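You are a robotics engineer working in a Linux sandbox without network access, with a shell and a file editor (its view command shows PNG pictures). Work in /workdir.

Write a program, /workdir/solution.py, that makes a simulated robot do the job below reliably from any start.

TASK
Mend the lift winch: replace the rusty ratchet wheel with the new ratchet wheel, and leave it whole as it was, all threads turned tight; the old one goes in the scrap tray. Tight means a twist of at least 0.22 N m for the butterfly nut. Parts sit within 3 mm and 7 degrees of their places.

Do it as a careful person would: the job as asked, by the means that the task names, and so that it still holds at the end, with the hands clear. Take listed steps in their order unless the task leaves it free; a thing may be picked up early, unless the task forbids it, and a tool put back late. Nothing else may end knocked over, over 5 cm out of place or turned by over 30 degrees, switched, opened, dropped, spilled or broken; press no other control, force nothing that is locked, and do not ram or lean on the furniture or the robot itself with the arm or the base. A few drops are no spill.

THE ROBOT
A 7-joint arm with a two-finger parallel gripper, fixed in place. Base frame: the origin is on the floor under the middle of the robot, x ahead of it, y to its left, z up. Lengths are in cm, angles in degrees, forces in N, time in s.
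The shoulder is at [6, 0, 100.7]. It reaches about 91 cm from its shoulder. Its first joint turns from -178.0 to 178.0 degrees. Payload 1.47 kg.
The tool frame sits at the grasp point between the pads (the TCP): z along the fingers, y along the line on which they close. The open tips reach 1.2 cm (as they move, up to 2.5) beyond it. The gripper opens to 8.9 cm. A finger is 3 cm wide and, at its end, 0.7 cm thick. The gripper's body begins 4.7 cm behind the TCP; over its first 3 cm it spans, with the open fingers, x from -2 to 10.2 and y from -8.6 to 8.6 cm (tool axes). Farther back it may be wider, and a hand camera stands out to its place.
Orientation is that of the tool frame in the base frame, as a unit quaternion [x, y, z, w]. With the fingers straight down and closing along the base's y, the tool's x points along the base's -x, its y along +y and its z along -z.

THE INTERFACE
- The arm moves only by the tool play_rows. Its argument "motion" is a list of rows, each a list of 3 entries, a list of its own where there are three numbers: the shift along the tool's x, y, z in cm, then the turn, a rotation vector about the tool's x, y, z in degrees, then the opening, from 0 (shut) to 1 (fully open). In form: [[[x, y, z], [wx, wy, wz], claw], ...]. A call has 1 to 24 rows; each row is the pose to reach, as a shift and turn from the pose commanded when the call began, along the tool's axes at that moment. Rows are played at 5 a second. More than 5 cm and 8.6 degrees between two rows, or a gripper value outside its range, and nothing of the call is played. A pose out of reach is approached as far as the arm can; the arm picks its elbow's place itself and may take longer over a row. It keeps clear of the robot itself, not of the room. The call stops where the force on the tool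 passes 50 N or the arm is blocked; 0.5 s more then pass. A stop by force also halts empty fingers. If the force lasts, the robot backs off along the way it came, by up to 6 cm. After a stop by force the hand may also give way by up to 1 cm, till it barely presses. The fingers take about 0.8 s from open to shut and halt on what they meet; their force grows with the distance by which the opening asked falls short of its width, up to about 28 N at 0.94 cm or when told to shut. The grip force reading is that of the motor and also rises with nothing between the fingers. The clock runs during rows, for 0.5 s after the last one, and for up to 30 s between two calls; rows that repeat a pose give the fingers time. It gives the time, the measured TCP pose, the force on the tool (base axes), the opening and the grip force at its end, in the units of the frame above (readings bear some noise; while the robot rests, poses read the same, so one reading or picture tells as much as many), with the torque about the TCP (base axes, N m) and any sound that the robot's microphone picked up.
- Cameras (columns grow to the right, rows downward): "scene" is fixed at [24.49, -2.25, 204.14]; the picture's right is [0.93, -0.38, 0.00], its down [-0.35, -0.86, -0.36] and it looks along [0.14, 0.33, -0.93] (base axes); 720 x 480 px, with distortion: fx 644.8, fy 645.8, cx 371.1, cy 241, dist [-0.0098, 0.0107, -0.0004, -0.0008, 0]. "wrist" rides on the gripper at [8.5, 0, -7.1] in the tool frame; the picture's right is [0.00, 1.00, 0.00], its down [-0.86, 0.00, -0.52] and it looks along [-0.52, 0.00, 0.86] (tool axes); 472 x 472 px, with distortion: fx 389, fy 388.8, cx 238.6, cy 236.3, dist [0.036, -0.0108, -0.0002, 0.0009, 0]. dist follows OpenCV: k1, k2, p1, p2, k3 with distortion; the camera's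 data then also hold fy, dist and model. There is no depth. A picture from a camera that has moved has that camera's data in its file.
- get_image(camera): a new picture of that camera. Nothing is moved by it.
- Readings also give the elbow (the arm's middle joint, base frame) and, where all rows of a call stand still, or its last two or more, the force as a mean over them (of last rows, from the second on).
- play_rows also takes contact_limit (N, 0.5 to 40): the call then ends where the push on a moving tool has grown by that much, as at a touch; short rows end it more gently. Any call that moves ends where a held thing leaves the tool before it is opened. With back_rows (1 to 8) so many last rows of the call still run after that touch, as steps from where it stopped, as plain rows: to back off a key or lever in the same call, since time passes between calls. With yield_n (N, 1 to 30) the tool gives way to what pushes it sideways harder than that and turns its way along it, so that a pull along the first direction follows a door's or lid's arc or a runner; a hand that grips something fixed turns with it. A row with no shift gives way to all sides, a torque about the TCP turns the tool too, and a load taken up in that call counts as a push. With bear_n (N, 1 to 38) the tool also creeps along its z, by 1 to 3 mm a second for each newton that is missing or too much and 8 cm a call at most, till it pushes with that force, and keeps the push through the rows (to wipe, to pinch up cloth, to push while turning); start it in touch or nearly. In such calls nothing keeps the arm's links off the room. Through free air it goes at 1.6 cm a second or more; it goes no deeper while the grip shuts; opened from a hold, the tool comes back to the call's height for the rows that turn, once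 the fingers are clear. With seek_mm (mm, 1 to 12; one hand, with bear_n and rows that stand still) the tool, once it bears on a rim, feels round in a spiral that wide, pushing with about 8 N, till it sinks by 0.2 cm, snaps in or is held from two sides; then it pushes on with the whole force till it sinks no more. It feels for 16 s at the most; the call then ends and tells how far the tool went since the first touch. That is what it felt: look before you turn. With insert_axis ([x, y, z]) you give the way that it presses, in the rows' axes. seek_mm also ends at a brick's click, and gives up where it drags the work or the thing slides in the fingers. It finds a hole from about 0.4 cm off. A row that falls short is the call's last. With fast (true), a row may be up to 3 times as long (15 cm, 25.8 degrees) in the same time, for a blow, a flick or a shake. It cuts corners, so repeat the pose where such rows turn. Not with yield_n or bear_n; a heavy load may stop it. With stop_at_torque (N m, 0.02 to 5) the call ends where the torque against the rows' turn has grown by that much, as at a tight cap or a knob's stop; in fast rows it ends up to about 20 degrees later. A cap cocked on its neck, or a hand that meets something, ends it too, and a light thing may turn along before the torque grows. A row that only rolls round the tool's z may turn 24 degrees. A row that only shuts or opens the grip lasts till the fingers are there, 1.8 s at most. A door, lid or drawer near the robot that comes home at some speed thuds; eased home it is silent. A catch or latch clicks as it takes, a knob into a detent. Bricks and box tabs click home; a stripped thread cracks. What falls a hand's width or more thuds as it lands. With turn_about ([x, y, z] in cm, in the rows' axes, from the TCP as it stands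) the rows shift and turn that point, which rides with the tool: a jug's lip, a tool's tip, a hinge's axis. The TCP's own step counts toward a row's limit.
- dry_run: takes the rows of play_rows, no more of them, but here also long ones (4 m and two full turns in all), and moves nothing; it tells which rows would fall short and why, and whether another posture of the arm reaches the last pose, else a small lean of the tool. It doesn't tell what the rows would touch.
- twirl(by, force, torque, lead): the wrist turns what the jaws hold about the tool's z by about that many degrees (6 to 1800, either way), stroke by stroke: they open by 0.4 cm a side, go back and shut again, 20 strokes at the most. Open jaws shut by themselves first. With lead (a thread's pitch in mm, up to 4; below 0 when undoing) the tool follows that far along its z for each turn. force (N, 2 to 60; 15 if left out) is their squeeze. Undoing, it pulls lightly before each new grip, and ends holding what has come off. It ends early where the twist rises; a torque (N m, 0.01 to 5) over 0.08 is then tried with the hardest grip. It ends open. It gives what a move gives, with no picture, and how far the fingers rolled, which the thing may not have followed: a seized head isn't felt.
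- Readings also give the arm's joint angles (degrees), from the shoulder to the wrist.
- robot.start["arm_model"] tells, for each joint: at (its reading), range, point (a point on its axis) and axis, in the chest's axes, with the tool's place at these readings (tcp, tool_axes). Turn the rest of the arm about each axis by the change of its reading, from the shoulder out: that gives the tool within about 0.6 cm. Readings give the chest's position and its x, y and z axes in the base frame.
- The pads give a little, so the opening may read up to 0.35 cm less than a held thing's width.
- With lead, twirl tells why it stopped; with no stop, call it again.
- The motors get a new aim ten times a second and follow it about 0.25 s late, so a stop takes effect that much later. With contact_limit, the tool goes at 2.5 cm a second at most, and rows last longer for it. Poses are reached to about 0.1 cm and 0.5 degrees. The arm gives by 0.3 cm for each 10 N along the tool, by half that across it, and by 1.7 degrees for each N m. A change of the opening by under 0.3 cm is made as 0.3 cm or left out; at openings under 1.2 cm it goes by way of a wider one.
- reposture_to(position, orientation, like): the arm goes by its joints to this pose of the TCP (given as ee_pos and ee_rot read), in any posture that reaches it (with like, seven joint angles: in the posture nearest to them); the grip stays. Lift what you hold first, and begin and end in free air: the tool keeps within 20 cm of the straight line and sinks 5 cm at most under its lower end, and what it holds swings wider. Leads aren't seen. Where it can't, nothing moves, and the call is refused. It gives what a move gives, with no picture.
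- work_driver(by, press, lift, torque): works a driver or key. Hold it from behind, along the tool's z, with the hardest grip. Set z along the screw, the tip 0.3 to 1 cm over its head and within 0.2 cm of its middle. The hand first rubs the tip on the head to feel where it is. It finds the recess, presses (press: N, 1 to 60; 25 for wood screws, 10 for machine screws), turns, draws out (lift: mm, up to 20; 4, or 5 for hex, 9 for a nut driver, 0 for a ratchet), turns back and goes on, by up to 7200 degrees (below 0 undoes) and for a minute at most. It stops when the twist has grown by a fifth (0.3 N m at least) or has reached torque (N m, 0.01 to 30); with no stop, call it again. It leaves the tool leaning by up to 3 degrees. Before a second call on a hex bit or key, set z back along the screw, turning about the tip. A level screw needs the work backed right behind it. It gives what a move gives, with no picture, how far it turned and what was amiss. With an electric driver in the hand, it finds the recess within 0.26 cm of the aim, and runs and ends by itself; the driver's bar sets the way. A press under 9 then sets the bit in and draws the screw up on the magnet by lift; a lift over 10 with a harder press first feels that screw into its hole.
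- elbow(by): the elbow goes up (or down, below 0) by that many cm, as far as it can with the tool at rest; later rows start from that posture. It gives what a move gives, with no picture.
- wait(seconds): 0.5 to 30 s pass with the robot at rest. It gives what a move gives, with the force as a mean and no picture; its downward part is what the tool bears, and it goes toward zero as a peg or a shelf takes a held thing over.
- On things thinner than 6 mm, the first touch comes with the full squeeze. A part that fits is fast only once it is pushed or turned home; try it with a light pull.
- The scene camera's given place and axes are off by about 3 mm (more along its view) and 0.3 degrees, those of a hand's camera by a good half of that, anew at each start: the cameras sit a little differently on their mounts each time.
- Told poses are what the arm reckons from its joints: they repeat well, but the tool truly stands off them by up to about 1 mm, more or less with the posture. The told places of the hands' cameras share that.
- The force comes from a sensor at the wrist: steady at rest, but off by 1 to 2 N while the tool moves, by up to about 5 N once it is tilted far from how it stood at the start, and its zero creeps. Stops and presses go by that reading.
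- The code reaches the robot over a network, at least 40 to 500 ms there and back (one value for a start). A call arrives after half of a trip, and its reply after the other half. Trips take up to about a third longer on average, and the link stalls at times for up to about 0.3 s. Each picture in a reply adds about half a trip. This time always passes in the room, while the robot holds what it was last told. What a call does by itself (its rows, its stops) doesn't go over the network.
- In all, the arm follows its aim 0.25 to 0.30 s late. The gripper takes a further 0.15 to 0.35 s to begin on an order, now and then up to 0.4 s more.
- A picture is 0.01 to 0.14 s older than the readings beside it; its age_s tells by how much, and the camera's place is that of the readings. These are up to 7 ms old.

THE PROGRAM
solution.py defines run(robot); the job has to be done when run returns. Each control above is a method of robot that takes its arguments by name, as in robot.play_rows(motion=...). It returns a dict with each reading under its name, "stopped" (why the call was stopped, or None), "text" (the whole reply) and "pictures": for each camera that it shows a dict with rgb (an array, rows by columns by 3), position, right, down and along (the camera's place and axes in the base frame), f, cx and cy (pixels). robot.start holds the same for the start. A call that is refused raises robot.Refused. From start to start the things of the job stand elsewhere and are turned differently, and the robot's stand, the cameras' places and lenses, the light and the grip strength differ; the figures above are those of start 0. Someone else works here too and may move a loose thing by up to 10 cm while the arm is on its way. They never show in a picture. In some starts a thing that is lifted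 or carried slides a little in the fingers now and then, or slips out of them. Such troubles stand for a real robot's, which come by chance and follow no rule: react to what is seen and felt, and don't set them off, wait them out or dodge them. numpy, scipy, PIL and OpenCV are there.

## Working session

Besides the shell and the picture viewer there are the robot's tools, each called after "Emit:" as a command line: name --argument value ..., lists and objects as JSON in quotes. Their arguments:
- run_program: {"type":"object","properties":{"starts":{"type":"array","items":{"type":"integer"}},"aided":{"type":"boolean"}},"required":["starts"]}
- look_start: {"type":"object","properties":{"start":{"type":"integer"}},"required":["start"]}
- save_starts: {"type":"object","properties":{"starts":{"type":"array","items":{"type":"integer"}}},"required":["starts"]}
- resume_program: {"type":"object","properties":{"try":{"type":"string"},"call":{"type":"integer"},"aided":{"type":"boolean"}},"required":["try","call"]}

Start 0 reads:
time: 0.0
ee_pos: [-0.67, 48.37, 105.64]
ee_rot: [0.0, 1.0, 0.0, 0.0]
wrist_force: [0.0, 0.0, 0.0]
torque: [0.0, 0.0, 0.0]
opening: 8.88
grip_force: 0.1
joint angles: [97.6, 1.7, 0.2, 100.3, 0.0, 78.0, -82.1]
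elbow: [5.19, 6.0, 129.79]
chest position: [-0.02, -0.01, 100.71]
chest axes: [[1.0, -0.0002, 0.0], [0.0002, 1.0, 0.0], [0.0, 0.0, 1.0]]
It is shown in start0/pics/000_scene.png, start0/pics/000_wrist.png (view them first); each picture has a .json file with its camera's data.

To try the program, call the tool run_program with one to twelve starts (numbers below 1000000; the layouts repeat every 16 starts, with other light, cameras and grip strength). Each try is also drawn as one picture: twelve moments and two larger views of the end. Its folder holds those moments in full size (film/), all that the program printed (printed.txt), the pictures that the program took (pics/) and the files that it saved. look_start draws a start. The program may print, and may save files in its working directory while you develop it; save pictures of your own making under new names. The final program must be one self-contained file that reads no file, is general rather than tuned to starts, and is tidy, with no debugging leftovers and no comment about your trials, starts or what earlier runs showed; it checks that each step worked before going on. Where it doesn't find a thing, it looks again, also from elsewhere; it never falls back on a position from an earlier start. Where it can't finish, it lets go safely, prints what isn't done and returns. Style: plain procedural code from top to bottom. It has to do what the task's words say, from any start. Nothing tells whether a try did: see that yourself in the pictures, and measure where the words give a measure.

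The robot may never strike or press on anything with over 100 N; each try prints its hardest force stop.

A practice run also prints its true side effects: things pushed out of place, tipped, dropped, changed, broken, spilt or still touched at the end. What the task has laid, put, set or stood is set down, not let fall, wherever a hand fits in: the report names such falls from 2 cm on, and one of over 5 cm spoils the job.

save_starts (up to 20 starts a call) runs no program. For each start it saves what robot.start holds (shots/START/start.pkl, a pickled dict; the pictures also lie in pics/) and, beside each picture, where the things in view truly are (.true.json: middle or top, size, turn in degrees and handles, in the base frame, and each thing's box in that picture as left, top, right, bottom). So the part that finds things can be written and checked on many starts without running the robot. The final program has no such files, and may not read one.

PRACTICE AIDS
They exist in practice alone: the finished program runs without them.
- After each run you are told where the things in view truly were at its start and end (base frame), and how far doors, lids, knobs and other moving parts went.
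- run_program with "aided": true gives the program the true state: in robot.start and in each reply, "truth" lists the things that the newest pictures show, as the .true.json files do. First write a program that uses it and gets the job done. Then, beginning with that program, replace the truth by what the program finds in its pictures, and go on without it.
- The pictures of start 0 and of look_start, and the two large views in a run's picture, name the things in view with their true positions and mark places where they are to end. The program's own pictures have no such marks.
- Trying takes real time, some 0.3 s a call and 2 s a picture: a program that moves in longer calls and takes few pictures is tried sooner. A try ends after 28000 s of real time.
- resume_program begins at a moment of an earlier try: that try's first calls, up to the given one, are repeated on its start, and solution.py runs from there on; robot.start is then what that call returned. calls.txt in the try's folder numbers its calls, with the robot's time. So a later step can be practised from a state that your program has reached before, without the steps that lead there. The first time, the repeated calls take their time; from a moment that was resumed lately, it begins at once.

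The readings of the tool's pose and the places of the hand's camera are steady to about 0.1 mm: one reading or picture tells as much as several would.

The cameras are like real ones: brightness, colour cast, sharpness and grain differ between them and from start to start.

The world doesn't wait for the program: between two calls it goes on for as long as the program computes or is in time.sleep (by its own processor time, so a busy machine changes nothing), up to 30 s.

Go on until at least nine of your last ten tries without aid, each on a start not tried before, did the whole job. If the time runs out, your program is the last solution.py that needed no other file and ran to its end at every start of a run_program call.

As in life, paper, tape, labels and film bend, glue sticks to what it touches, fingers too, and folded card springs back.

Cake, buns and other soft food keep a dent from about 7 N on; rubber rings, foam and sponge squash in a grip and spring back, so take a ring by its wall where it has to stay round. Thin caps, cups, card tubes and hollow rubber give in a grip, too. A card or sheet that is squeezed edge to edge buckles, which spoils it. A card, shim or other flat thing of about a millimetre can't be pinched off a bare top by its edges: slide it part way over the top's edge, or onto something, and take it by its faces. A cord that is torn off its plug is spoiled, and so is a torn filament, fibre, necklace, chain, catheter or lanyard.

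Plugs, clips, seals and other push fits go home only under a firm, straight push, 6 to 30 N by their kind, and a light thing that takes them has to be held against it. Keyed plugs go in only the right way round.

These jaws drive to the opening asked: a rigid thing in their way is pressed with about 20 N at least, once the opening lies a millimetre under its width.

```bash
cd /workdir; ls -laR . | head -50; cat start0/pics/*.json; nproc; python3 -c "import cv2, scipy, numpy, sys; print(cv2.__version__, scipy.__version__, numpy.__version__, sys.version)"
```

```text
.:
total 16
drwxr-xr-x  4 agent agent 4096 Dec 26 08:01 .
drwxr-xr-x 22 root  root  4096 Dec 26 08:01 ..
drwxr-xr-x  2 agent agent 4096 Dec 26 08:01 pics
drwxr-xr-x  3 agent agent 4096 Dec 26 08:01 start0

./pics:
total 8
drwxr-xr-x 2 agent agent 4096 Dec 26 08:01 .
drwxr-xr-x 4 agent agent 4096 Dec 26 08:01 ..

./start0:
total 12
drwxr-xr-x 3 agent agent 4096 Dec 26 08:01 .
drwxr-xr-x 4 agent agent 4096 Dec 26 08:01 ..
drwxr-xr-x 2 agent agent 4096 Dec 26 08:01 pics

./start0/pics:
total 692
drwxr-xr-x 2 agent agent   4096 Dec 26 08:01 .
drwxr-xr-x 3 agent agent   4096 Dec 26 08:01 ..
-rw-r--r-- 1 agent agent    274 Jan  1  1970 000_scene.json
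-rw-r--r-- 1 agent agent 405536 Jan  1  1970 000_scene.png
-rw-r--r-- 1 agent agent    269 Jan  1  1970 000_wrist.json
-rw-r--r-- 1 agent agent 281519 Jan  1  1970 000_wrist.png
{"position": [24.49, -2.25, 204.14], "right": [0.9254, -0.379, 0.0], "down": [-0.3537, -0.8637, -0.359], "along": [0.1361, 0.3322, -0.9333], "f": 644.8, "cx": 371.1, "cy": 241.0, "fy": 645.8, "dist": [-0.0098, 0.0107, -0.0004, -0.0008, 0], "model": "radial", "age_s": 0.033}{"position": [-9.13, 48.43, 112.62], "right": [0.0009, 1.0, 0.0], "down": [0.8559, -0.0008, 0.5171], "along": [0.5171, -0.0004, -0.8559], "f": 389.0, "cx": 238.6, "cy": 236.3, "fy": 388.8, "dist": [0.036, -0.0108, -0.0002, 0.0009, 0], "model": "radial", "age_s": 0.039}2
4.12.0 1.16.1 2.3.5 3.13.15 (main, Aug  5 2026, 12:25:43) [GCC 15.3.0]
```

View /workdir/start0/pics/000_scene.png

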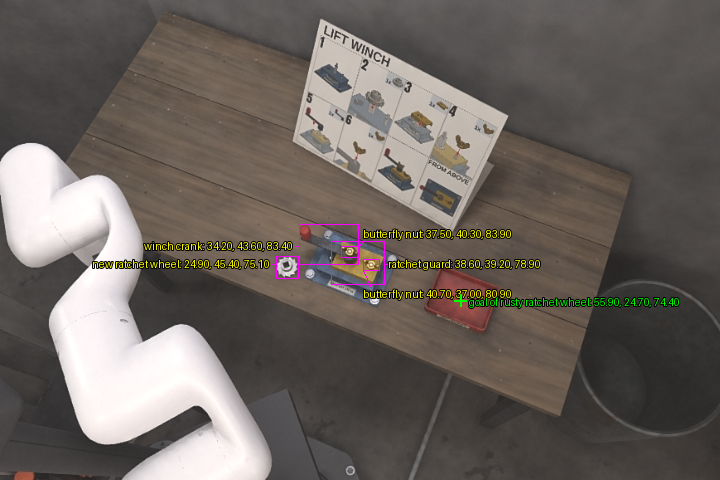

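View /workdir/start0/pics/000_wrist.png

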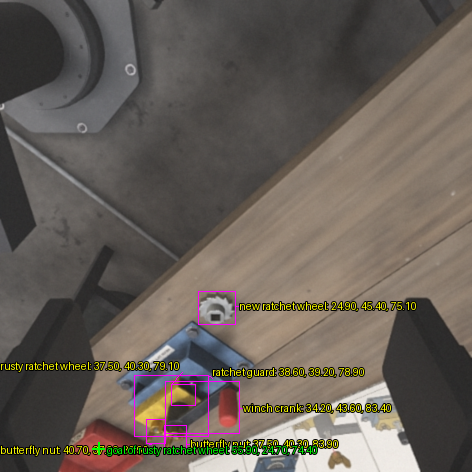

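Emit:
save_starts --starts '[0,1,2,3,4,5,6,7,8,9,10,11,12,13,14,15]'

```text
shots/0: start.pkl, pics/000_scene.true.json, pics/000_wrist.true.json
shots/1: start.pkl, pics/000_scene.true.json, pics/000_wrist.true.json
shots/2: start.pkl, pics/000_scene.true.json, pics/000_wrist.true.json
shots/3: start.pkl, pics/000_scene.true.json, pics/000_wrist.true.json
shots/4: start.pkl, pics/000_scene.true.json, pics/000_wrist.true.json
shots/5: start.pkl, pics/000_scene.true.json, pics/000_wrist.true.json
shots/6: start.pkl, pics/000_scene.true.json, pics/000_wrist.true.json
shots/7: start.pkl, pics/000_scene.true.json, pics/000_wrist.true.json
shots/8: start.pkl, pics/000_scene.true.json, pics/000_wrist.true.json
shots/9: start.pkl, pics/000_scene.true.json, pics/000_wrist.true.json
shots/10: start.pkl, pics/000_scene.true.json, pics/000_wrist.true.json
shots/11: start.pkl, pics/000_scene.true.json, pics/000_wrist.true.json
shots/12: start.pkl, pics/000_scene.true.json, pics/000_wrist.true.json
shots/13: start.pkl, pics/000_scene.true.json, pics/000_wrist.true.json
shots/14: start.pkl, pics/000_scene.true.json, pics/000_wrist.true.json
shots/15: start.pkl, pics/000_scene.true.json, pics/000_wrist.true.json
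```

```bash
cd /workdir; ls -R shots/0; cat shots/0/pics/*.true.json; python3 -c "
import pickle
d=pickle.load(open('shots/0/start.pkl','rb'))
for k,v in d.items():
    if k=='pictures':
        for c,p in v.items(): print(c,{a:(b if a!='rgb' else b.shape) for a,b in p.items()})
    else: print(k,repr(v))
"
```

```text
shots/0:
pics
start.pkl

shots/0/pics:
000_scene.json
000_scene.png
000_scene.true.json
000_wrist.json
000_wrist.png
000_wrist.true.json
{"time_s": 0.0, "things": [{"name": "new ratchet wheel", "centre": [24.9, 45.4, 75.1], "size": [4.4, 4.4, 2.2], "yaw": 178.0, "tilt": 0, "foot_top_z": [74.0, 76.2], "box": [276, 256, 298, 278]}, {"name": "ratchet guard", "centre": [38.6, 39.2, 78.9], "size": [9.2, 5.8, 1.9], "yaw": -45.0, "tilt": 0, "foot_top_z": [78.0, 79.9], "box": [331, 241, 384, 284]}, {"name": "winch crank", "centre": [34.2, 43.6, 83.4], "size": [12.1, 2.9, 6.6], "yaw": -45.0, "tilt": 1, "foot_top_z": [80.0, 86.9], "box": [299, 224, 358, 264]}, {"name": "butterfly nut", "centre": [40.7, 37.0, 80.9], "size": [3.7, 1.7, 2.1], "yaw": -45.0, "tilt": 0, "foot_top_z": [79.9, 82.0], "box": [363, 259, 379, 270]}, {"name": "butterfly nut", "centre": [37.5, 40.3, 83.9], "size": [3.7, 1.7, 2.1], "yaw": -45.0, "tilt": 0, "foot_top_z": [82.8, 84.9], "box": [341, 246, 359, 257]}, {"name": "rusty ratchet wheel", "centre": [37.5, 40.3, 79.1], "size": [4.4, 4.4, 2.2], "yaw": -45.0, "tilt": 0, "foot_top_z": [78.0, 80.2]}, {"name": "scrap", "top": [55.9, 24.7, 74.4], "size": [12.4, 9.4], "yaw": -45.0}]}{"time_s": 0.0, "things": [{"name": "new ratchet wheel", "centre": [24.9, 45.4, 75.1], "size": [4.4, 4.4, 2.2], "yaw": 178.0, "tilt": 0, "foot_top_z": [74.0, 76.2], "box": [198, 291, 235, 324]}, {"name": "ratchet guard", "centre": [38.6, 39.2, 78.9], "size": [9.2, 5.8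, 1.9], "yaw": -45.0, "tilt": 0, "foot_top_z": [78.0, 79.9], "box": [134, 375, 208, 436]}, {"name": "winch crank", "centre": [34.2, 43.6, 83.4], "size": [12.1, 2.9, 6.6], "yaw": -45.0, "tilt": 1, "foot_top_z": [80.0, 86.9], "box": [165, 381, 239, 433]}, {"name": "butterfly nut", "centre": [40.7, 37.0, 80.9], "size": [3.7, 1.7, 2.1], "yaw": -45.0, "tilt": 0, "foot_top_z": [79.9, 82.0], "box": [146, 419, 165, 443]}, {"name": "butterfly nut", "centre": [37.5, 40.3, 83.9], "size": [3.7, 1.7, 2.1], "yaw": -45.0, "tilt": 0, "foot_top_z": [82.8, 84.9], "box": [164, 425, 186, 451]}, {"name": "rusty ratchet wheel", "centre": [37.5, 40.3, 79.1], "size": [4.4, 4.4, 2.2], "yaw": -45.0, "tilt": 0, "foot_top_z": [78.0, 80.2], "box": [171, 384, 195, 405]}, {"name": "scrap", "top": [55.9, 24.7, 74.4], "size": [12.4, 9.4], "yaw": -45.0}]}stopped None
text 'time: 0.0\nee_pos: [-0.67, 48.37, 105.64]\nee_rot: [0.0, 1.0, 0.0, 0.0]\nwrist_force: [0.0, 0.0, 0.0]\ntorque: [0.0, 0.0, 0.0]\nopening: 8.88\ngrip_force: 0.1\njoint angles: [97.6, 1.7, 0.2, 100.3, 0.0, 78.0, -82.1]\nelbow: [5.19, 6.0, 129.79]\nchest position: [-0.02, -0.01, 100.71]\nchest axes: [[1.0, -0.0002, 0.0], [0.0002, 1.0, 0.0], [0.0, 0.0, 1.0]]'
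time 0.0
ee_pos [-0.67, 48.37, 105.64]
ee_rot [0.0, 1.0, 0.0, 0.0]
wrist_force [0.0, 0.0, 0.0]
torque [0.0, 0.0, 0.0]
opening 8.88
grip_force 0.1
joint angles [97.6, 1.7, 0.2, 100.3, 0.0, 78.0, -82.1]
elbow [5.19, 6.0, 129.79]
chest position [-0.02, -0.01, 100.71]
chest axes [[1.0, -0.0002, 0.0], [0.0002, 1.0, 0.0], [0.0, 0.0, 1.0]]
scene {'position': array([ 24.49,  -2.25, 204.14]), 'right': array([ 0.9254, -0.379 ,  0.    ]), 'down': array([-0.3537, -0.8637, -0.359 ]), 'along': array([ 0.1361,  0.3322, -0.9333]), 'f': 644.8, 'cx': 371.1, 'cy': 241.0, 'fy': 645.8, 'dist': array([-0.0098,  0.0107, -0.0004, -0.0008,  0.    ]), 'model': 'radial', 'age_s': 0.033, 'rgb': (480, 720, 3)}
wrist {'position': array([ -9.13,  48.43, 112.62]), 'right': array([9.e-04, 1.e+00, 0.e+00]), 'down': array([ 8.559e-01, -8.000e-04,  5.171e-01]), 'along': array([ 5.171e-01, -4.000e-04, -8.559e-01]), 'f': 389.0, 'cx': 238.6, 'cy': 236.3, 'fy': 388.8, 'dist': array([ 0.036 , -0.0108, -0.0002,  0.0009,  0.    ]), 'model': 'radial', 'age_s': 0.039, 'rgb': (472, 472, 3)}
arm_model {'at': [97.64, 1.68, 0.22, 100.3, 0.0, 78.04, -82.14], 'range': [[-175.0, 175.0], [-116.0, 118.0], [-175.0, 175.0], [-3.0, 181.0], [-175.0, 175.0], [-95.0, 178.0], [-175.0, 175.0]], 'point': [[6.0, 0.0, 0.0], [6.0, 0.0, 0.0], [5.89, 0.85, 29.29], [5.17, 6.05, 29.13], [0.37, 40.83, 29.61], [0.37, 40.83, 29.61], [-0.67, 48.36, 19.91]], 'axis': [[0.0, 0.0, 1.0], [-0.9911, -0.1329, 0.0], [-0.0039, 0.029, 0.9996], [-0.9906, -0.1367, 0.0001], [-0.1337, 0.9691, -0.2075], [-0.9906, -0.1367, 0.0001], [0.0, -0.0002, -1.0]], 'slides': [False, False, False, False, False, False, False], 'tcp': [-0.67, 48.36, 4.93], 'tool_axes': [[-1.0, 0.0001, 0.0], [0.0001, 1.0, -0.0002], [0.0, -0.0002, -1.0]]}
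```

```bash
cd /workdir; mkdir -p dev; python3 -c "
import pickle,cv2,numpy as np
ims=[pickle.load(open(f'shots/{i}/start.pkl','rb'))['pictures']['scene']['rgb'][:,:,::-1] for i in range(16)]
for k in range(4):
    a=ims[4*k:4*k+4]
    cv2.imwrite(f'dev/scenes{k}.png',np.vstack([np.hstack(a[:2]),np.hstack(a[2:])]))
"
```

```text
(no output)
```

View /workdir/dev/scenes0.png

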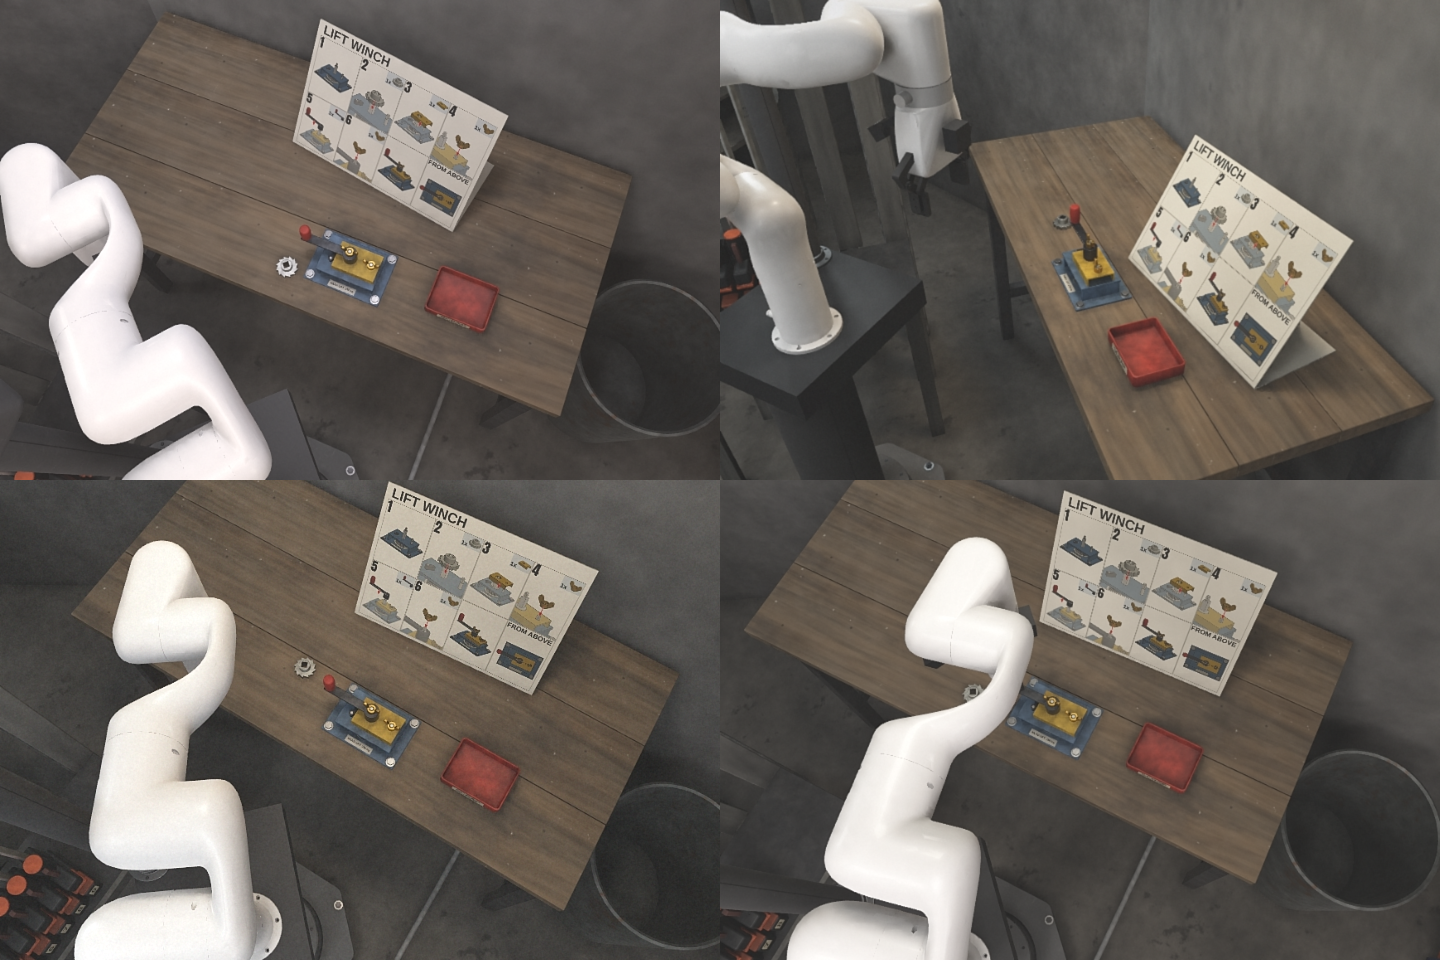

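View /workdir/dev/scenes1.png

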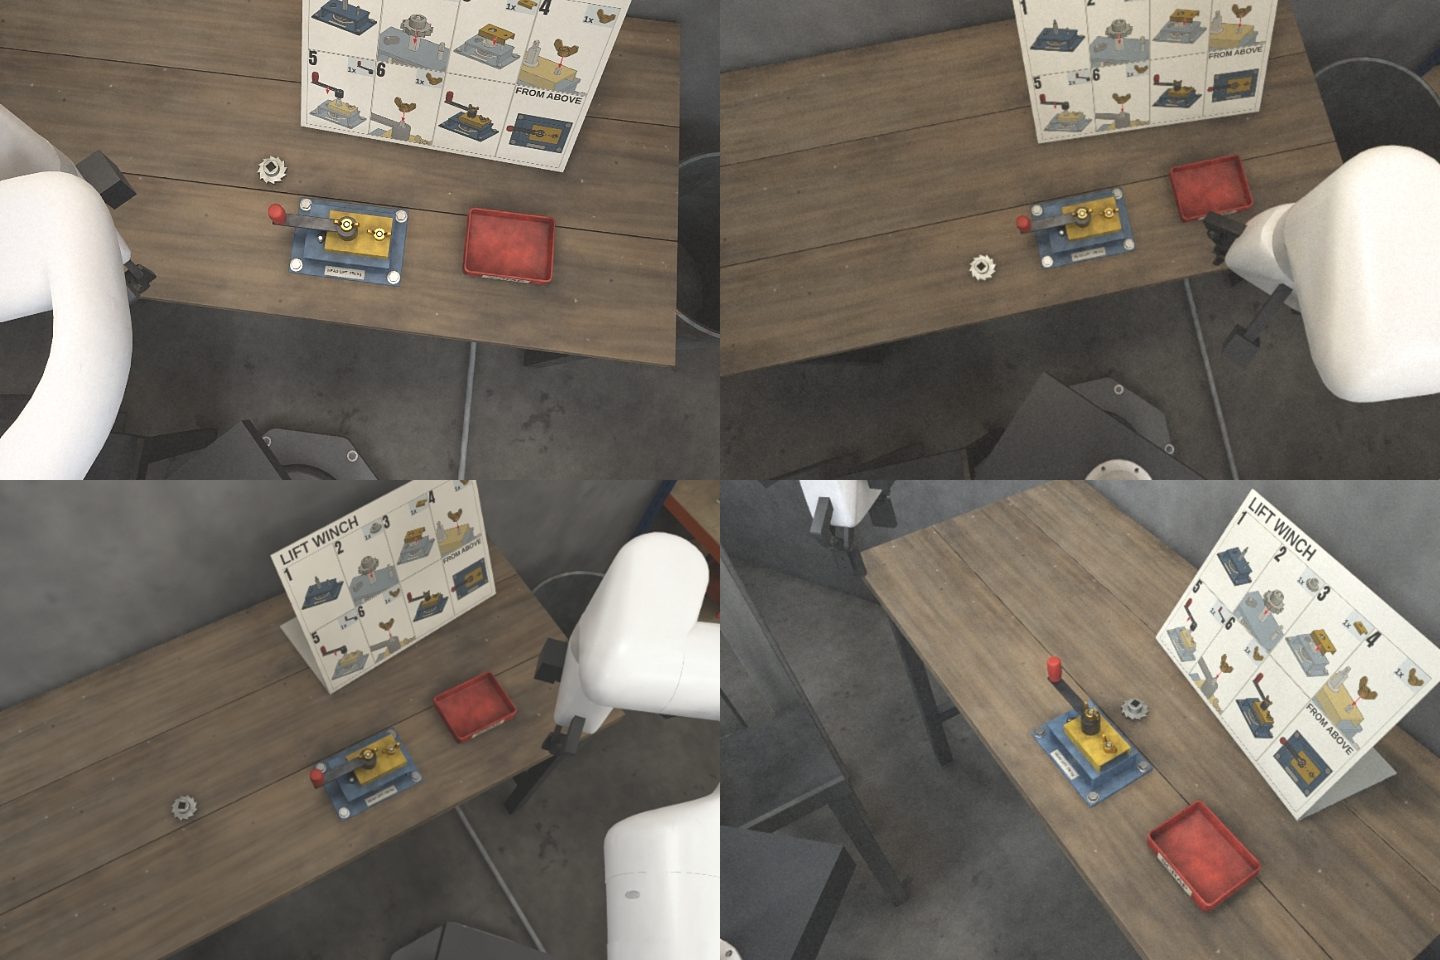

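View /workdir/dev/scenes2.png

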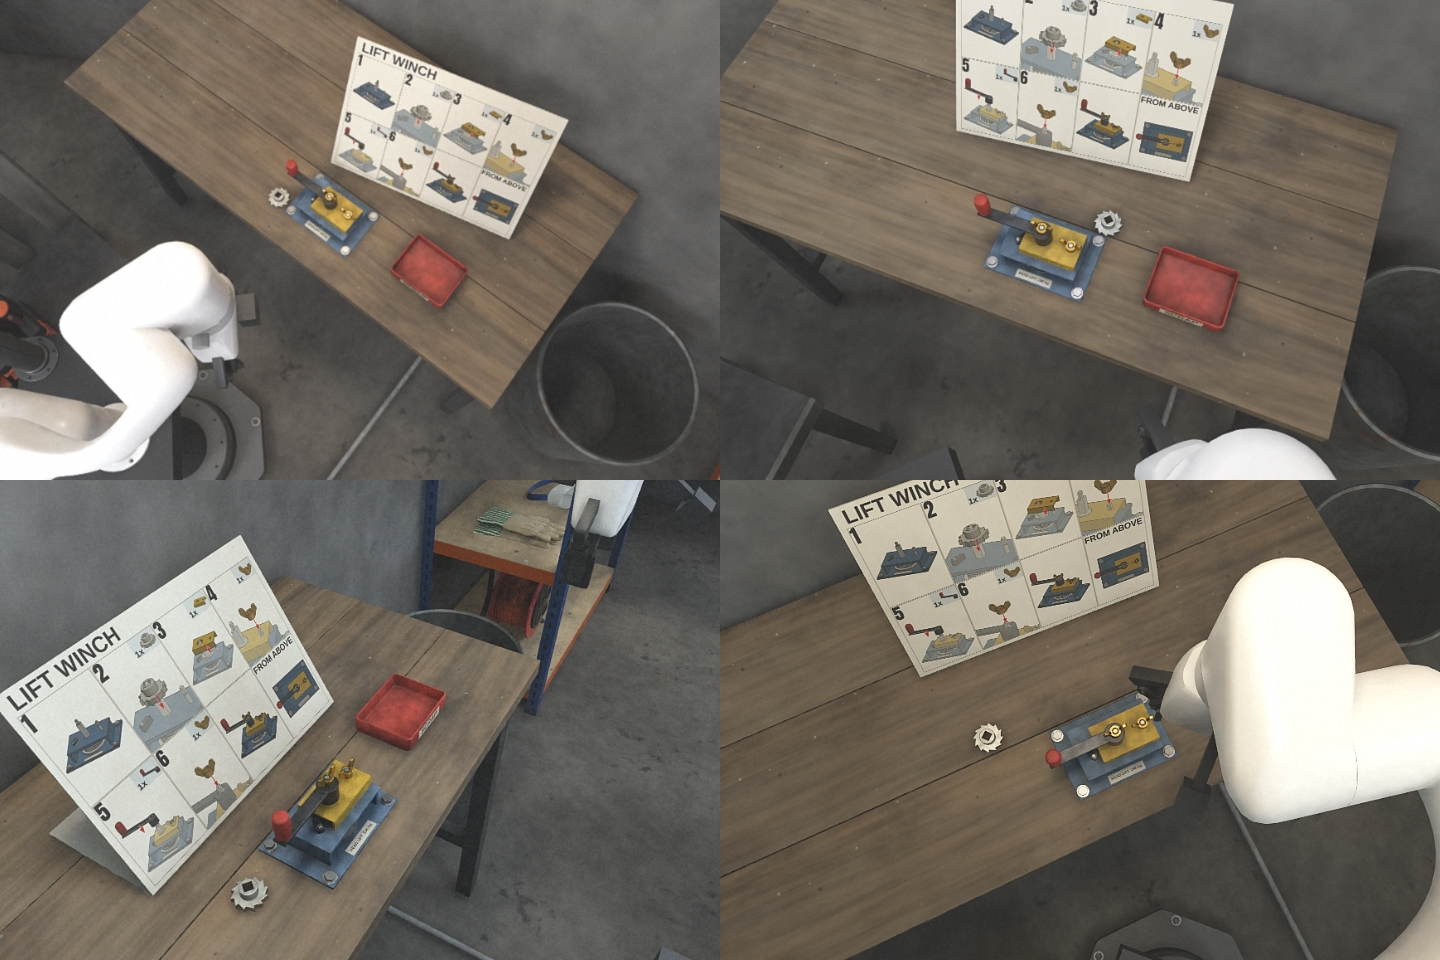

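View /workdir/dev/scenes3.png

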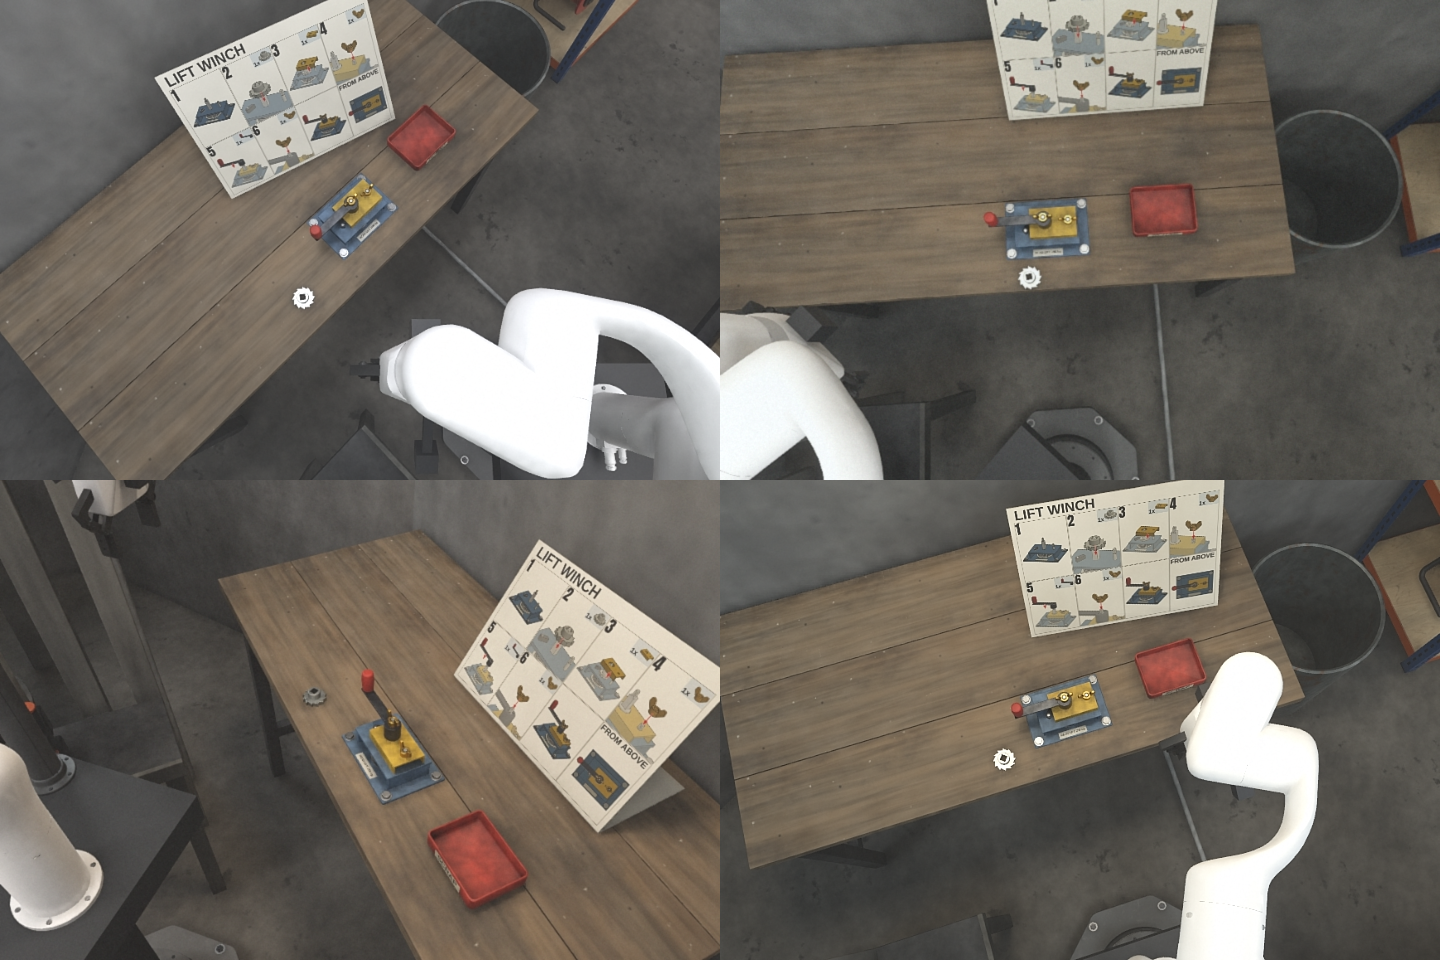

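```bash
cd /workdir; python3 -c "
import pickle,json
for i in range(16):
    d=pickle.load(open(f'shots/{i}/start.pkl','rb'))
    print(i,d['ee_pos'],d['ee_rot'],d['joint angles'],d['chest position'],d['pictures']['scene']['position'])
    for t in json.load(open(f'shots/{i}/pics/000_scene.true.json'))['things']:
        print('    ',t['name'],t.get('centre',t.get('top')),t['size'],t['yaw'],t.get('foot_top_z',''))
"
```

```text
0 [-0.67, 48.37, 105.64] [0.0, 1.0, 0.0, 0.0] [97.6, 1.7, 0.2, 100.3, 0.0, 78.0, -82.1] [-0.02, -0.01, 100.71] [ 24.49  -2.25 204.14]
     new ratchet wheel [24.9, 45.4, 75.1] [4.4, 4.4, 2.2] 178.0 [74.0, 76.2]
     ratchet guard [38.6, 39.2, 78.9] [9.2, 5.8, 1.9] -45.0 [78.0, 79.9]
     winch crank [34.2, 43.6, 83.4] [12.1, 2.9, 6.6] -45.0 [80.0, 86.9]
     butterfly nut [40.7, 37.0, 80.9] [3.7, 1.7, 2.1] -45.0 [79.9, 82.0]
     butterfly nut [37.5, 40.3, 83.9] [3.7, 1.7, 2.1] -45.0 [82.8, 84.9]
     rusty ratchet wheel [37.5, 40.3, 79.1] [4.4, 4.4, 2.2] -45.0 [78.0, 80.2]
     scrap [55.9, 24.7, 74.4] [12.4, 9.4] -45.0 
1 [37.39, 7.23, 109.3] [0.001, 1.0, 0.0, 0.0] [71.8, -43.0, -38.1, 122.5, -24.9, 93.4, -139.5] [0.01, -0.01, 100.68] [ 93.13 -57.79 159.77]
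     new ratchet wheel [33.5, 52.5, 75.1] [4.4, 4.4, 2.2] -9.0 [74.0, 76.2]
     ratchet guard [49.2, 35.6, 78.9] [9.2, 5.8, 1.9] -45.0 [78.0, 79.9]
     winch crank [44.8, 40.1, 83.4] [12.1, 2.9, 6.6] -45.0 [80.0, 86.9]
     butterfly nut [51.3, 33.5, 80.9] [3.7, 1.7, 2.1] -45.0 [79.9, 82.0]
     butterfly nut [48.1, 36.8, 83.9] [3.7, 1.7, 2.1] -45.0 [82.8, 84.9]
     scrap [66.5, 21.2, 74.4] [12.4, 9.4] -45.0 
2 [12.39, 39.79, 104.76] [0.0, 1.0, 0.001, 0.0] [80.2, -14.9, 0.5, 119.2, 0.2, 75.6, -99.2] [-0.0, -0.0, 100.7] [ 26.85  -9.05 199.59]
     new ratchet wheel [26.8, 48.9, 75.1] [4.4, 4.4, 2.2] -24.0 [74.0, 76.2]
     ratchet guard [38.6, 32.1, 78.9] [9.2, 5.8, 1.9] -45.0 [78.0, 79.9]
     winch crank [34.2, 36.5, 83.4] [12.1, 2.9, 6.6] -45.0 [80.0, 86.9]
     butterfly nut [40.7, 30.0, 80.9] [3.7, 1.7, 2.1] -45.0 [79.9, 82.0]
     butterfly nut [37.5, 33.2, 83.9] [3.7, 1.7, 2.1] -45.0 [82.8, 84.9]
     rusty ratchet wheel [37.5, 33.2, 79.1] [4.4, 4.4, 2.2] -45.0 [78.0, 80.2]
     scrap [55.9, 17.7, 74.4] [12.4, 9.4] -45.0 
3 [31.15, 39.63, 109.43] [0.0, 1.0, 0.0, 0.0] [56.6, -1.5, 1.0, 97.8, 0.0, 83.8, -122.4] [-0.01, 0.01, 100.7] [ 30.58  -2.48 201.62]
     new ratchet wheel [23.0, 50.4, 75.1] [4.4, 4.4, 2.2] 164.0 [74.0, 76.2]
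     ratchet guard [38.6, 39.2, 78.9] [9.2, 5.8, 1.9] -45.0 [78.0, 79.9]
     winch crank [34.2, 43.6, 83.4] [12.1, 2.9, 6.6] -45.0 [80.0, 86.9]
     butterfly nut [40.7, 37.0, 80.9] [3.7, 1.7, 2.1] -45.0 [79.9, 82.0]
     butterfly nut [37.5, 40.3, 83.9] [3.7, 1.7, 2.1] -45.0 [82.8, 84.9]
     scrap [55.9, 24.7, 74.4] [12.4, 9.4] -45.0 
     leaflet [62.9, 55.1, 87.3] [42.0, 19.3, 26.5] -43.0 [74.0, 100.5]
4 [22.18, 38.98, 110.74] [0.0, 1.0, 0.0, 0.0] [66.8, -10.5, 0.6, 105.1, 0.1, 85.4, -112.6] [0.0, -0.0, 100.7] [ 33.18  11.84 169.67]
     new ratchet wheel [41.9, 49.6, 75.1] [4.4, 4.4, 2.2] -177.0 [74.0, 76.2]
     ratchet guard [45.7, 32.1, 78.9] [9.2, 5.8, 1.9] -45.0 [78.0, 79.9]
     winch crank [41.3, 36.5, 83.4] [12.1, 2.9, 6.6] -45.0 [80.0, 86.9]
     butterfly nut [47.8, 30.0, 80.9] [3.7, 1.7, 2.1] -45.0 [79.9, 82.0]
     butterfly nut [44.6, 33.2, 83.9] [3.7, 1.7, 2.1] -45.0 [82.8, 84.9]
     scrap [62.9, 17.7, 74.4] [12.4, 9.4] -45.0 
5 [38.85, 4.99, 113.93] [0.0, 1.0, 0.0, 0.0] [79.8, -43.8, -41.8, 111.4, -28.2, 102.6, -139.6] [-0.03, 0.0, 100.71] [ 20.63  14.82 173.84]
     new ratchet wheel [25.3, 40.5, 75.1] [4.4, 4.4, 2.2] 78.0 [74.0, 76.2]
     ratchet guard [42.1, 28.6, 78.9] [9.2, 5.8, 1.9] -45.0 [78.0, 79.9]
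     winch crank [37.7, 33.0, 83.4] [12.1, 2.9, 6.6] -45.0 [80.0, 86.9]
     butterfly nut [44.3, 26.4, 80.9] [3.7, 1.7, 2.1] -45.0 [79.9, 82.0]
     butterfly nut [41.0, 29.7, 83.9] [3.7, 1.7, 2.1] -45.0 [82.8, 84.9]
     scrap [59.4, 14.1, 74.4] [12.4, 9.4] -45.0 
6 [12.16, -36.05, 112.58] [-0.001, 1.0, 0.0, -0.001] [-80.5, -20.6, 0.2, 111.4, 0.0, 89.2, 99.6] [0.01, 0.02, 100.68] [ 26.1    0.25 178.07]
     new ratchet wheel [66.3, -17.6, 75.1] [4.4, 4.4, 2.2] -78.0 [74.0, 76.2]
     ratchet guard [35.6, -35.1, 78.9] [9.2, 5.8, 1.9] -135.0 [78.0, 79.9]
     winch crank [40.1, -30.6, 83.4] [12.1, 2.9, 6.6] -135.0 [80.0, 86.9]
     butterfly nut [33.5, -37.2, 80.9] [3.7, 1.7, 2.1] -135.0 [79.9, 82.0]
     butterfly nut [36.8, -33.9, 83.9] [3.7, 1.7, 2.1] -135.0 [82.8, 84.9]
     scrap [21.2, -52.3, 74.4] [12.4, 9.4] -135.0 
     scrap tray [21.2, -52.3, 75.4] [13.0, 10.0, 2.8] -135.0 [74.0, 76.8]
7 [20.59, 45.33, 108.85] [-0.002, 1.0, -0.001, 0.0] [71.7, -0.2, 0.5, 97.2, -0.1, 83.1, -108.0] [0.02, 0.02, 100.7] [ 57.2  -12.17 153.59]
     new ratchet wheel [54.0, 53.1, 75.1] [4.4, 4.4, 2.2] 151.0 [74.0, 76.2]
     ratchet guard [49.2, 42.7, 78.9] [9.2, 5.8, 1.9] -45.0 [78.0, 79.9]
     winch crank [44.8, 47.1, 83.4] [12.1, 2.9, 6.6] -45.0 [80.0, 86.9]
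     butterfly nut [51.3, 40.6, 80.9] [3.7, 1.7, 2.1] -45.0 [79.9, 82.0]
     butterfly nut [48.1, 43.8, 83.9] [3.7, 1.7, 2.1] -45.0 [82.8, 84.9]
     rusty ratchet wheel [48.1, 43.8, 79.1] [4.4, 4.4, 2.2] -45.0 [78.0, 80.2]
     scrap [66.5, 28.3, 74.4] [12.4, 9.4] -45.0 
8 [36.39, 8.65, 115.41] [0.001, 1.0, 0.0, 0.0] [72.0, -38.4, -33.8, 111.5, -20.6, 101.2, -139.7] [-0.01, 0.01, 100.7] [ 53.79 -11.24 203.22]
     new ratchet wheel [40.7, 45.3, 75.1] [4.4, 4.4, 2.2] 134.0 [74.0, 76.2]
     ratchet guard [52.8, 39.2, 78.9] [9.2, 5.8, 1.9] -45.0 [78.0, 79.9]
     winch crank [48.3, 43.6, 83.4] [12.1, 2.9, 6.6] -45.0 [80.0, 86.9]
     butterfly nut [54.9, 37.0, 80.9] [3.7, 1.7, 2.1] -45.0 [79.9, 82.0]
     butterfly nut [51.6, 40.3, 83.9] [3.7, 1.7, 2.1] -45.0 [82.8, 84.9]
     scrap [70.0, 24.7, 74.4] [12.4, 9.4] -45.0 
9 [38.39, 1.17, 114.34] [0.001, 1.0, 0.0, 0.0] [77.0, -47.4, -41.4, 111.4, -30.3, 105.5, -142.7] [-0.0, -0.02, 100.7] [ 31.39   3.91 172.16]
     new ratchet wheel [52.4, 44.2, 75.1] [4.4, 4.4, 2.2] 89.0 [74.0, 76.2]
     ratchet guard [42.2, 42.7, 78.9] [9.2, 5.8, 1.9] -45.0 [78.0, 79.9]
     winch crank [37.7, 47.1, 83.4] [12.1, 2.9, 6.6] -45.0 [80.0, 86.9]
     butterfly nut [44.3, 40.6, 80.9] [3.7, 1.7, 2.1] -45.0 [79.9, 82.0]
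     butterfly nut [41.0, 43.8, 83.9] [3.7, 1.7, 2.1] -45.0 [82.8, 84.9]
     scrap [59.4, 28.3, 74.4] [12.4, 9.4] -45.0 
10 [39.86, -34.91, 108.16] [-0.002, 1.0, -0.001, 0.001] [-43.6, 1.5, -2.4, 96.4, 0.1, 82.0, 133.9] [-0.0, -0.01, 100.7] [ 27.25  36.33 146.18]
     new ratchet wheel [62.6, 6.5, 75.1] [4.4, 4.4, 2.2] 143.0 [74.0, 76.2]
     ratchet guard [60.0, -9.6, 78.9] [9.2, 5.8, 1.9] -90.0 [78.0, 79.9]
     winch crank [60.0, -3.3, 83.4] [12.1, 2.9, 6.6] -90.0 [80.0, 86.9]
     butterfly nut [60.0, -12.6, 80.9] [3.7, 1.7, 2.1] -90.0 [79.9, 82.0]
     butterfly nut [60.0, -8.0, 83.9] [3.7, 1.7, 2.1] -90.0 [82.8, 84.9]
     scrap [62.0, -32.0, 74.4] [12.4, 9.4] -90.0 
     scrap tray [62.0, -32.0, 75.4] [13.0, 10.0, 2.8] -90.0 [74.0, 76.8]
11 [42.9, 23.93, 110.23] [0.001, 1.0, 0.0, 0.0] [33.8, -7.2, -0.8, 102.6, -0.1, 84.6, -146.9] [-0.0, 0.01, 100.69] [ 25.31  29.68 172.32]
     new ratchet wheel [38.7, 51.9, 75.1] [4.4, 4.4, 2.2] -96.0 [74.0, 76.2]
     ratchet guard [45.7, 32.1, 78.9] [9.2, 5.8, 1.9] -45.0 [78.0, 79.9]
     winch crank [41.3, 36.5, 83.4] [12.1, 2.9, 6.6] -45.0 [80.0, 86.9]
     butterfly nut [47.8, 30.0, 80.9] [3.7, 1.7, 2.1] -45.0 [79.9, 82.0]
     butterfly nut [44.6, 33.2, 83.9] [3.7, 1.7, 2.1] -45.0 [82.8, 84.9]
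     scrap [62.9, 17.7, 74.4] [12.4, 9.4] -45.0 
     scrap tray [62.9, 17.7, 75.4] [13.0, 10.0, 2.8] -45.0 [74.0, 76.8]
12 [15.54, 40.76, 108.81] [0.0, 1.0, 0.0, 0.0] [76.5, -11.5, 0.3, 109.3, 0.1, 82.2, -103.2] [0.01, 0.0, 100.7] [ 16.47  47.04 172.37]
     new ratchet wheel [29.7, 61.1, 75.1] [4.4, 4.4, 2.2] -81.0 [74.0, 76.2]
     ratchet guard [49.2, 49.8, 78.9] [9.2, 5.8, 1.9] -45.0 [78.0, 79.9]
     winch crank [44.8, 54.2, 83.4] [12.1, 2.9, 6.6] -45.0 [80.0, 86.9]
     butterfly nut [51.3, 47.6, 80.9] [3.7, 1.7, 2.1] -45.0 [79.9, 82.0]
     butterfly nut [48.1, 50.9, 83.9] [3.7, 1.7, 2.1] -45.0 [82.8, 84.9]
     scrap [66.5, 35.3, 74.4] [12.4, 9.4] -45.0 
13 [13.69, 44.69, 113.3] [0.0, 1.0, 0.0, 0.001] [79.7, -3.4, 0.5, 93.5, 0.0, 89.9, -99.8] [0.01, 0.01, 100.71] [ 35.92  20.55 179.5 ]
     new ratchet wheel [38.3, 39.5, 75.1] [4.4, 4.4, 2.2] 51.0 [74.0, 76.2]
     ratchet guard [49.2, 42.7, 78.9] [9.2, 5.8, 1.9] -45.0 [78.0, 79.9]
     winch crank [44.8, 47.1, 83.4] [12.1, 2.9, 6.6] -45.0 [80.0, 86.9]
     butterfly nut [51.3, 40.6, 80.9] [3.7, 1.7, 2.1] -45.0 [79.9, 82.0]
     butterfly nut [48.1, 43.8, 83.9] [3.7, 1.7, 2.1] -45.0 [82.8, 84.9]
     scrap [66.5, 28.3, 74.4] [12.4, 9.4] -45.0 
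14 [2.6, 40.37, 109.75] [0.0, 1.0, 0.0, 0.0] [94.3, -13.9, 0.5, 110.1, 0.1, 83.8, -85.3] [0.0, 0.01, 100.71] [ 63.06 -23.46 152.89]
     new ratchet wheel [25.8, 49.7, 75.1] [4.4, 4.4, 2.2] -19.0 [74.0, 76.2]
     ratchet guard [45.7, 39.2, 78.9] [9.2, 5.8, 1.9] -45.0 [78.0, 79.9]
     winch crank [41.3, 43.6, 83.4] [12.1, 2.9, 6.6] -45.0 [80.0, 86.9]
     butterfly nut [47.8, 37.0, 80.9] [3.7, 1.7, 2.1] -45.0 [79.9, 82.0]
     butterfly nut [44.6, 40.3, 83.9] [3.7, 1.7, 2.1] -45.0 [82.8, 84.9]
     rusty ratchet wheel [44.6, 40.3, 79.1] [4.4, 4.4, 2.2] -45.0 [78.0, 80.2]
     scrap [62.9, 24.7, 74.4] [12.4, 9.4] -45.0 
15 [43.52, -15.64, 110.19] [0.0, 1.0, 0.0, 0.0] [-46.0, -14.5, 19.9, 108.9, 4.9, 84.8, 152.8] [-0.01, 0.01, 100.71] [ 26.62   8.52 205.78]
     new ratchet wheel [58.6, 17.3, 75.1] [4.4, 4.4, 2.2] 53.0 [74.0, 76.2]
     ratchet guard [65.0, 0.4, 78.9] [9.2, 5.8, 1.9] -90.0 [78.0, 79.9]
     winch crank [65.0, 6.7, 83.4] [12.1, 2.9, 6.6] -90.0 [80.0, 86.9]
     butterfly nut [65.0, -2.6, 80.9] [3.7, 1.7, 2.1] -90.0 [79.9, 82.0]
     butterfly nut [65.0, 2.0, 83.9] [3.7, 1.7, 2.1] -90.0 [82.8, 84.9]
     scrap [67.0, -22.0, 74.4] [12.4, 9.4] -90.0 
     scrap tray [67.0, -22.0, 75.4] [13.0, 10.0, 2.8] -90.0 [74.0, 76.8]
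```

```bash
cd /workdir; cat > dev/lib.py <<'EOF'
import numpy as np, cv2, pickle, os, time
from scipy.spatial.transform import Rotation as Rot

S = {}

def note(r):
    S['r'] = r
    return r

def pose():
    r = S['r']
    return np.array(r['ee_pos'], float), Rot.from_quat(r['ee_rot']).as_matrix()

def down(az, tilt=0.0):
    """tool x toward azimuth az; tilt>0 leans the tool so the camera looks more straight down"""
    a = np.radians(az)
    x = np.array([np.cos(a), np.sin(a), 0]); z = np.array([0, 0, -1.0])
    R = np.column_stack([x, np.cross(z, x), z])
    return R @ Rot.from_euler('y', tilt, degrees=True).as_matrix()

def begin(robot):
    note(robot.start)
    S['p'], S['R'] = pose()
    S['g'] = min(1.0, robot.start['opening'] / 8.88)

def go(robot, p=None, R=None, g=None, step=4.5, astep=8.0, hold=0, **kw):
    p0, R0 = S['p'], S['R']
    p = p0 if p is None else np.array(p, float)
    R = R0 if R is None else R
    g = S['g'] if g is None else g
    rv = Rot.from_matrix(R0.T @ R).as_rotvec(degrees=True)
    n = int(max(1, np.ceil(np.linalg.norm(p - p0) / step), np.ceil(np.linalg.norm(rv) / astep)))
    way = [(p0 + (p - p0) * k / n, R0 @ Rot.from_rotvec(rv * k / n, degrees=True).as_matrix()) for k in range(1, n + 1)]
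    way += [way[-1]] * hold
    while way:
        part, way = way[:20], way[20:]
        pc, Rc = S['p'], S['R']
        rows = [[(Rc.T @ (q - pc)).tolist(), Rot.from_matrix(Rc.T @ Q).as_rotvec(degrees=True).tolist(), float(g)] for q, Q in part]
        r = note(robot.play_rows(motion=rows, **kw))
        S['g'] = g
        if r['stopped']:
            print('STOP', r['stopped'])
            S['p'], S['R'] = pose()
            return r
        S['p'], S['R'] = part[-1]
    return r

def snap(robot, name, cam='wrist'):
    r = note(robot.get_image(camera=cam))
    pickle.dump(r, open(f'{name}.pkl', 'wb'))
    cv2.imwrite(f'{name}.png', r['pictures'][cam]['rgb'][:, :, ::-1])
    return r

CAMP = np.array([8.5, 0, -7.1]); CAMA = np.array([-0.517, 0, 0.856])
def look_at(target, az, tilt, dist):
    R = down(az, tilt)
    return np.array(target) - R @ (CAMP + CAMA * dist), R
EOF
cat > dev/e1.py <<'EOF'
def run(robot):
    begin(robot)
    print(os.getcwd(), os.listdir('.'))
    print([m for m in dir(robot) if not m.startswith('_')])
    print(robot.start.get('truth'))
    W = np.array([37.5, 40.3, 74.0]); yaw = -45
    u = np.array([np.cos(np.radians(yaw)), np.sin(np.radians(yaw)), 0]); v = np.array([-u[1], u[0], 0]); z = np.array([0,0,1.])
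    r = go(robot, W + 26*z - 10*v, down(yaw - 90))
    print(r['text'], r.keys(), list(r['pictures']))
    r = go(robot, W + 24*z - 2*v, down(yaw - 90, -25)); r = snap(robot, 'card0'); print(r['text'])
    r = go(robot, W + 20*z + 6*v - 6*u, down(yaw - 90, -30)); snap(robot, 'card1')
    r = go(robot, W + 20*z + 6*v + 12*u, down(yaw - 90, -30)); snap(robot, 'card2')
    go(robot, W + 26*z - 5*v, down(yaw - 90))
    k = 0
    for az, tilt, d in [(-90, 0, 19), (-90, 31, 20), (-90, -25, 17), (-45, 0, 19), (0, 0, 19), (-135, 0, 19), (-180, 0, 21)]:
        p, R = look_at(W + 7*z, yaw + az, tilt, d + 3)
        print(p - W)
        go(robot, W + 24*z, R)
        r = go(robot, p, R); r = snap(robot, f'w{k}'); k += 1
        print(r['joint angles'], r['ee_pos'], p)
        go(robot, W + 24*z, R)
EOF
cat dev/lib.py dev/e1.py > solution.py
```

```text
(no output)
```

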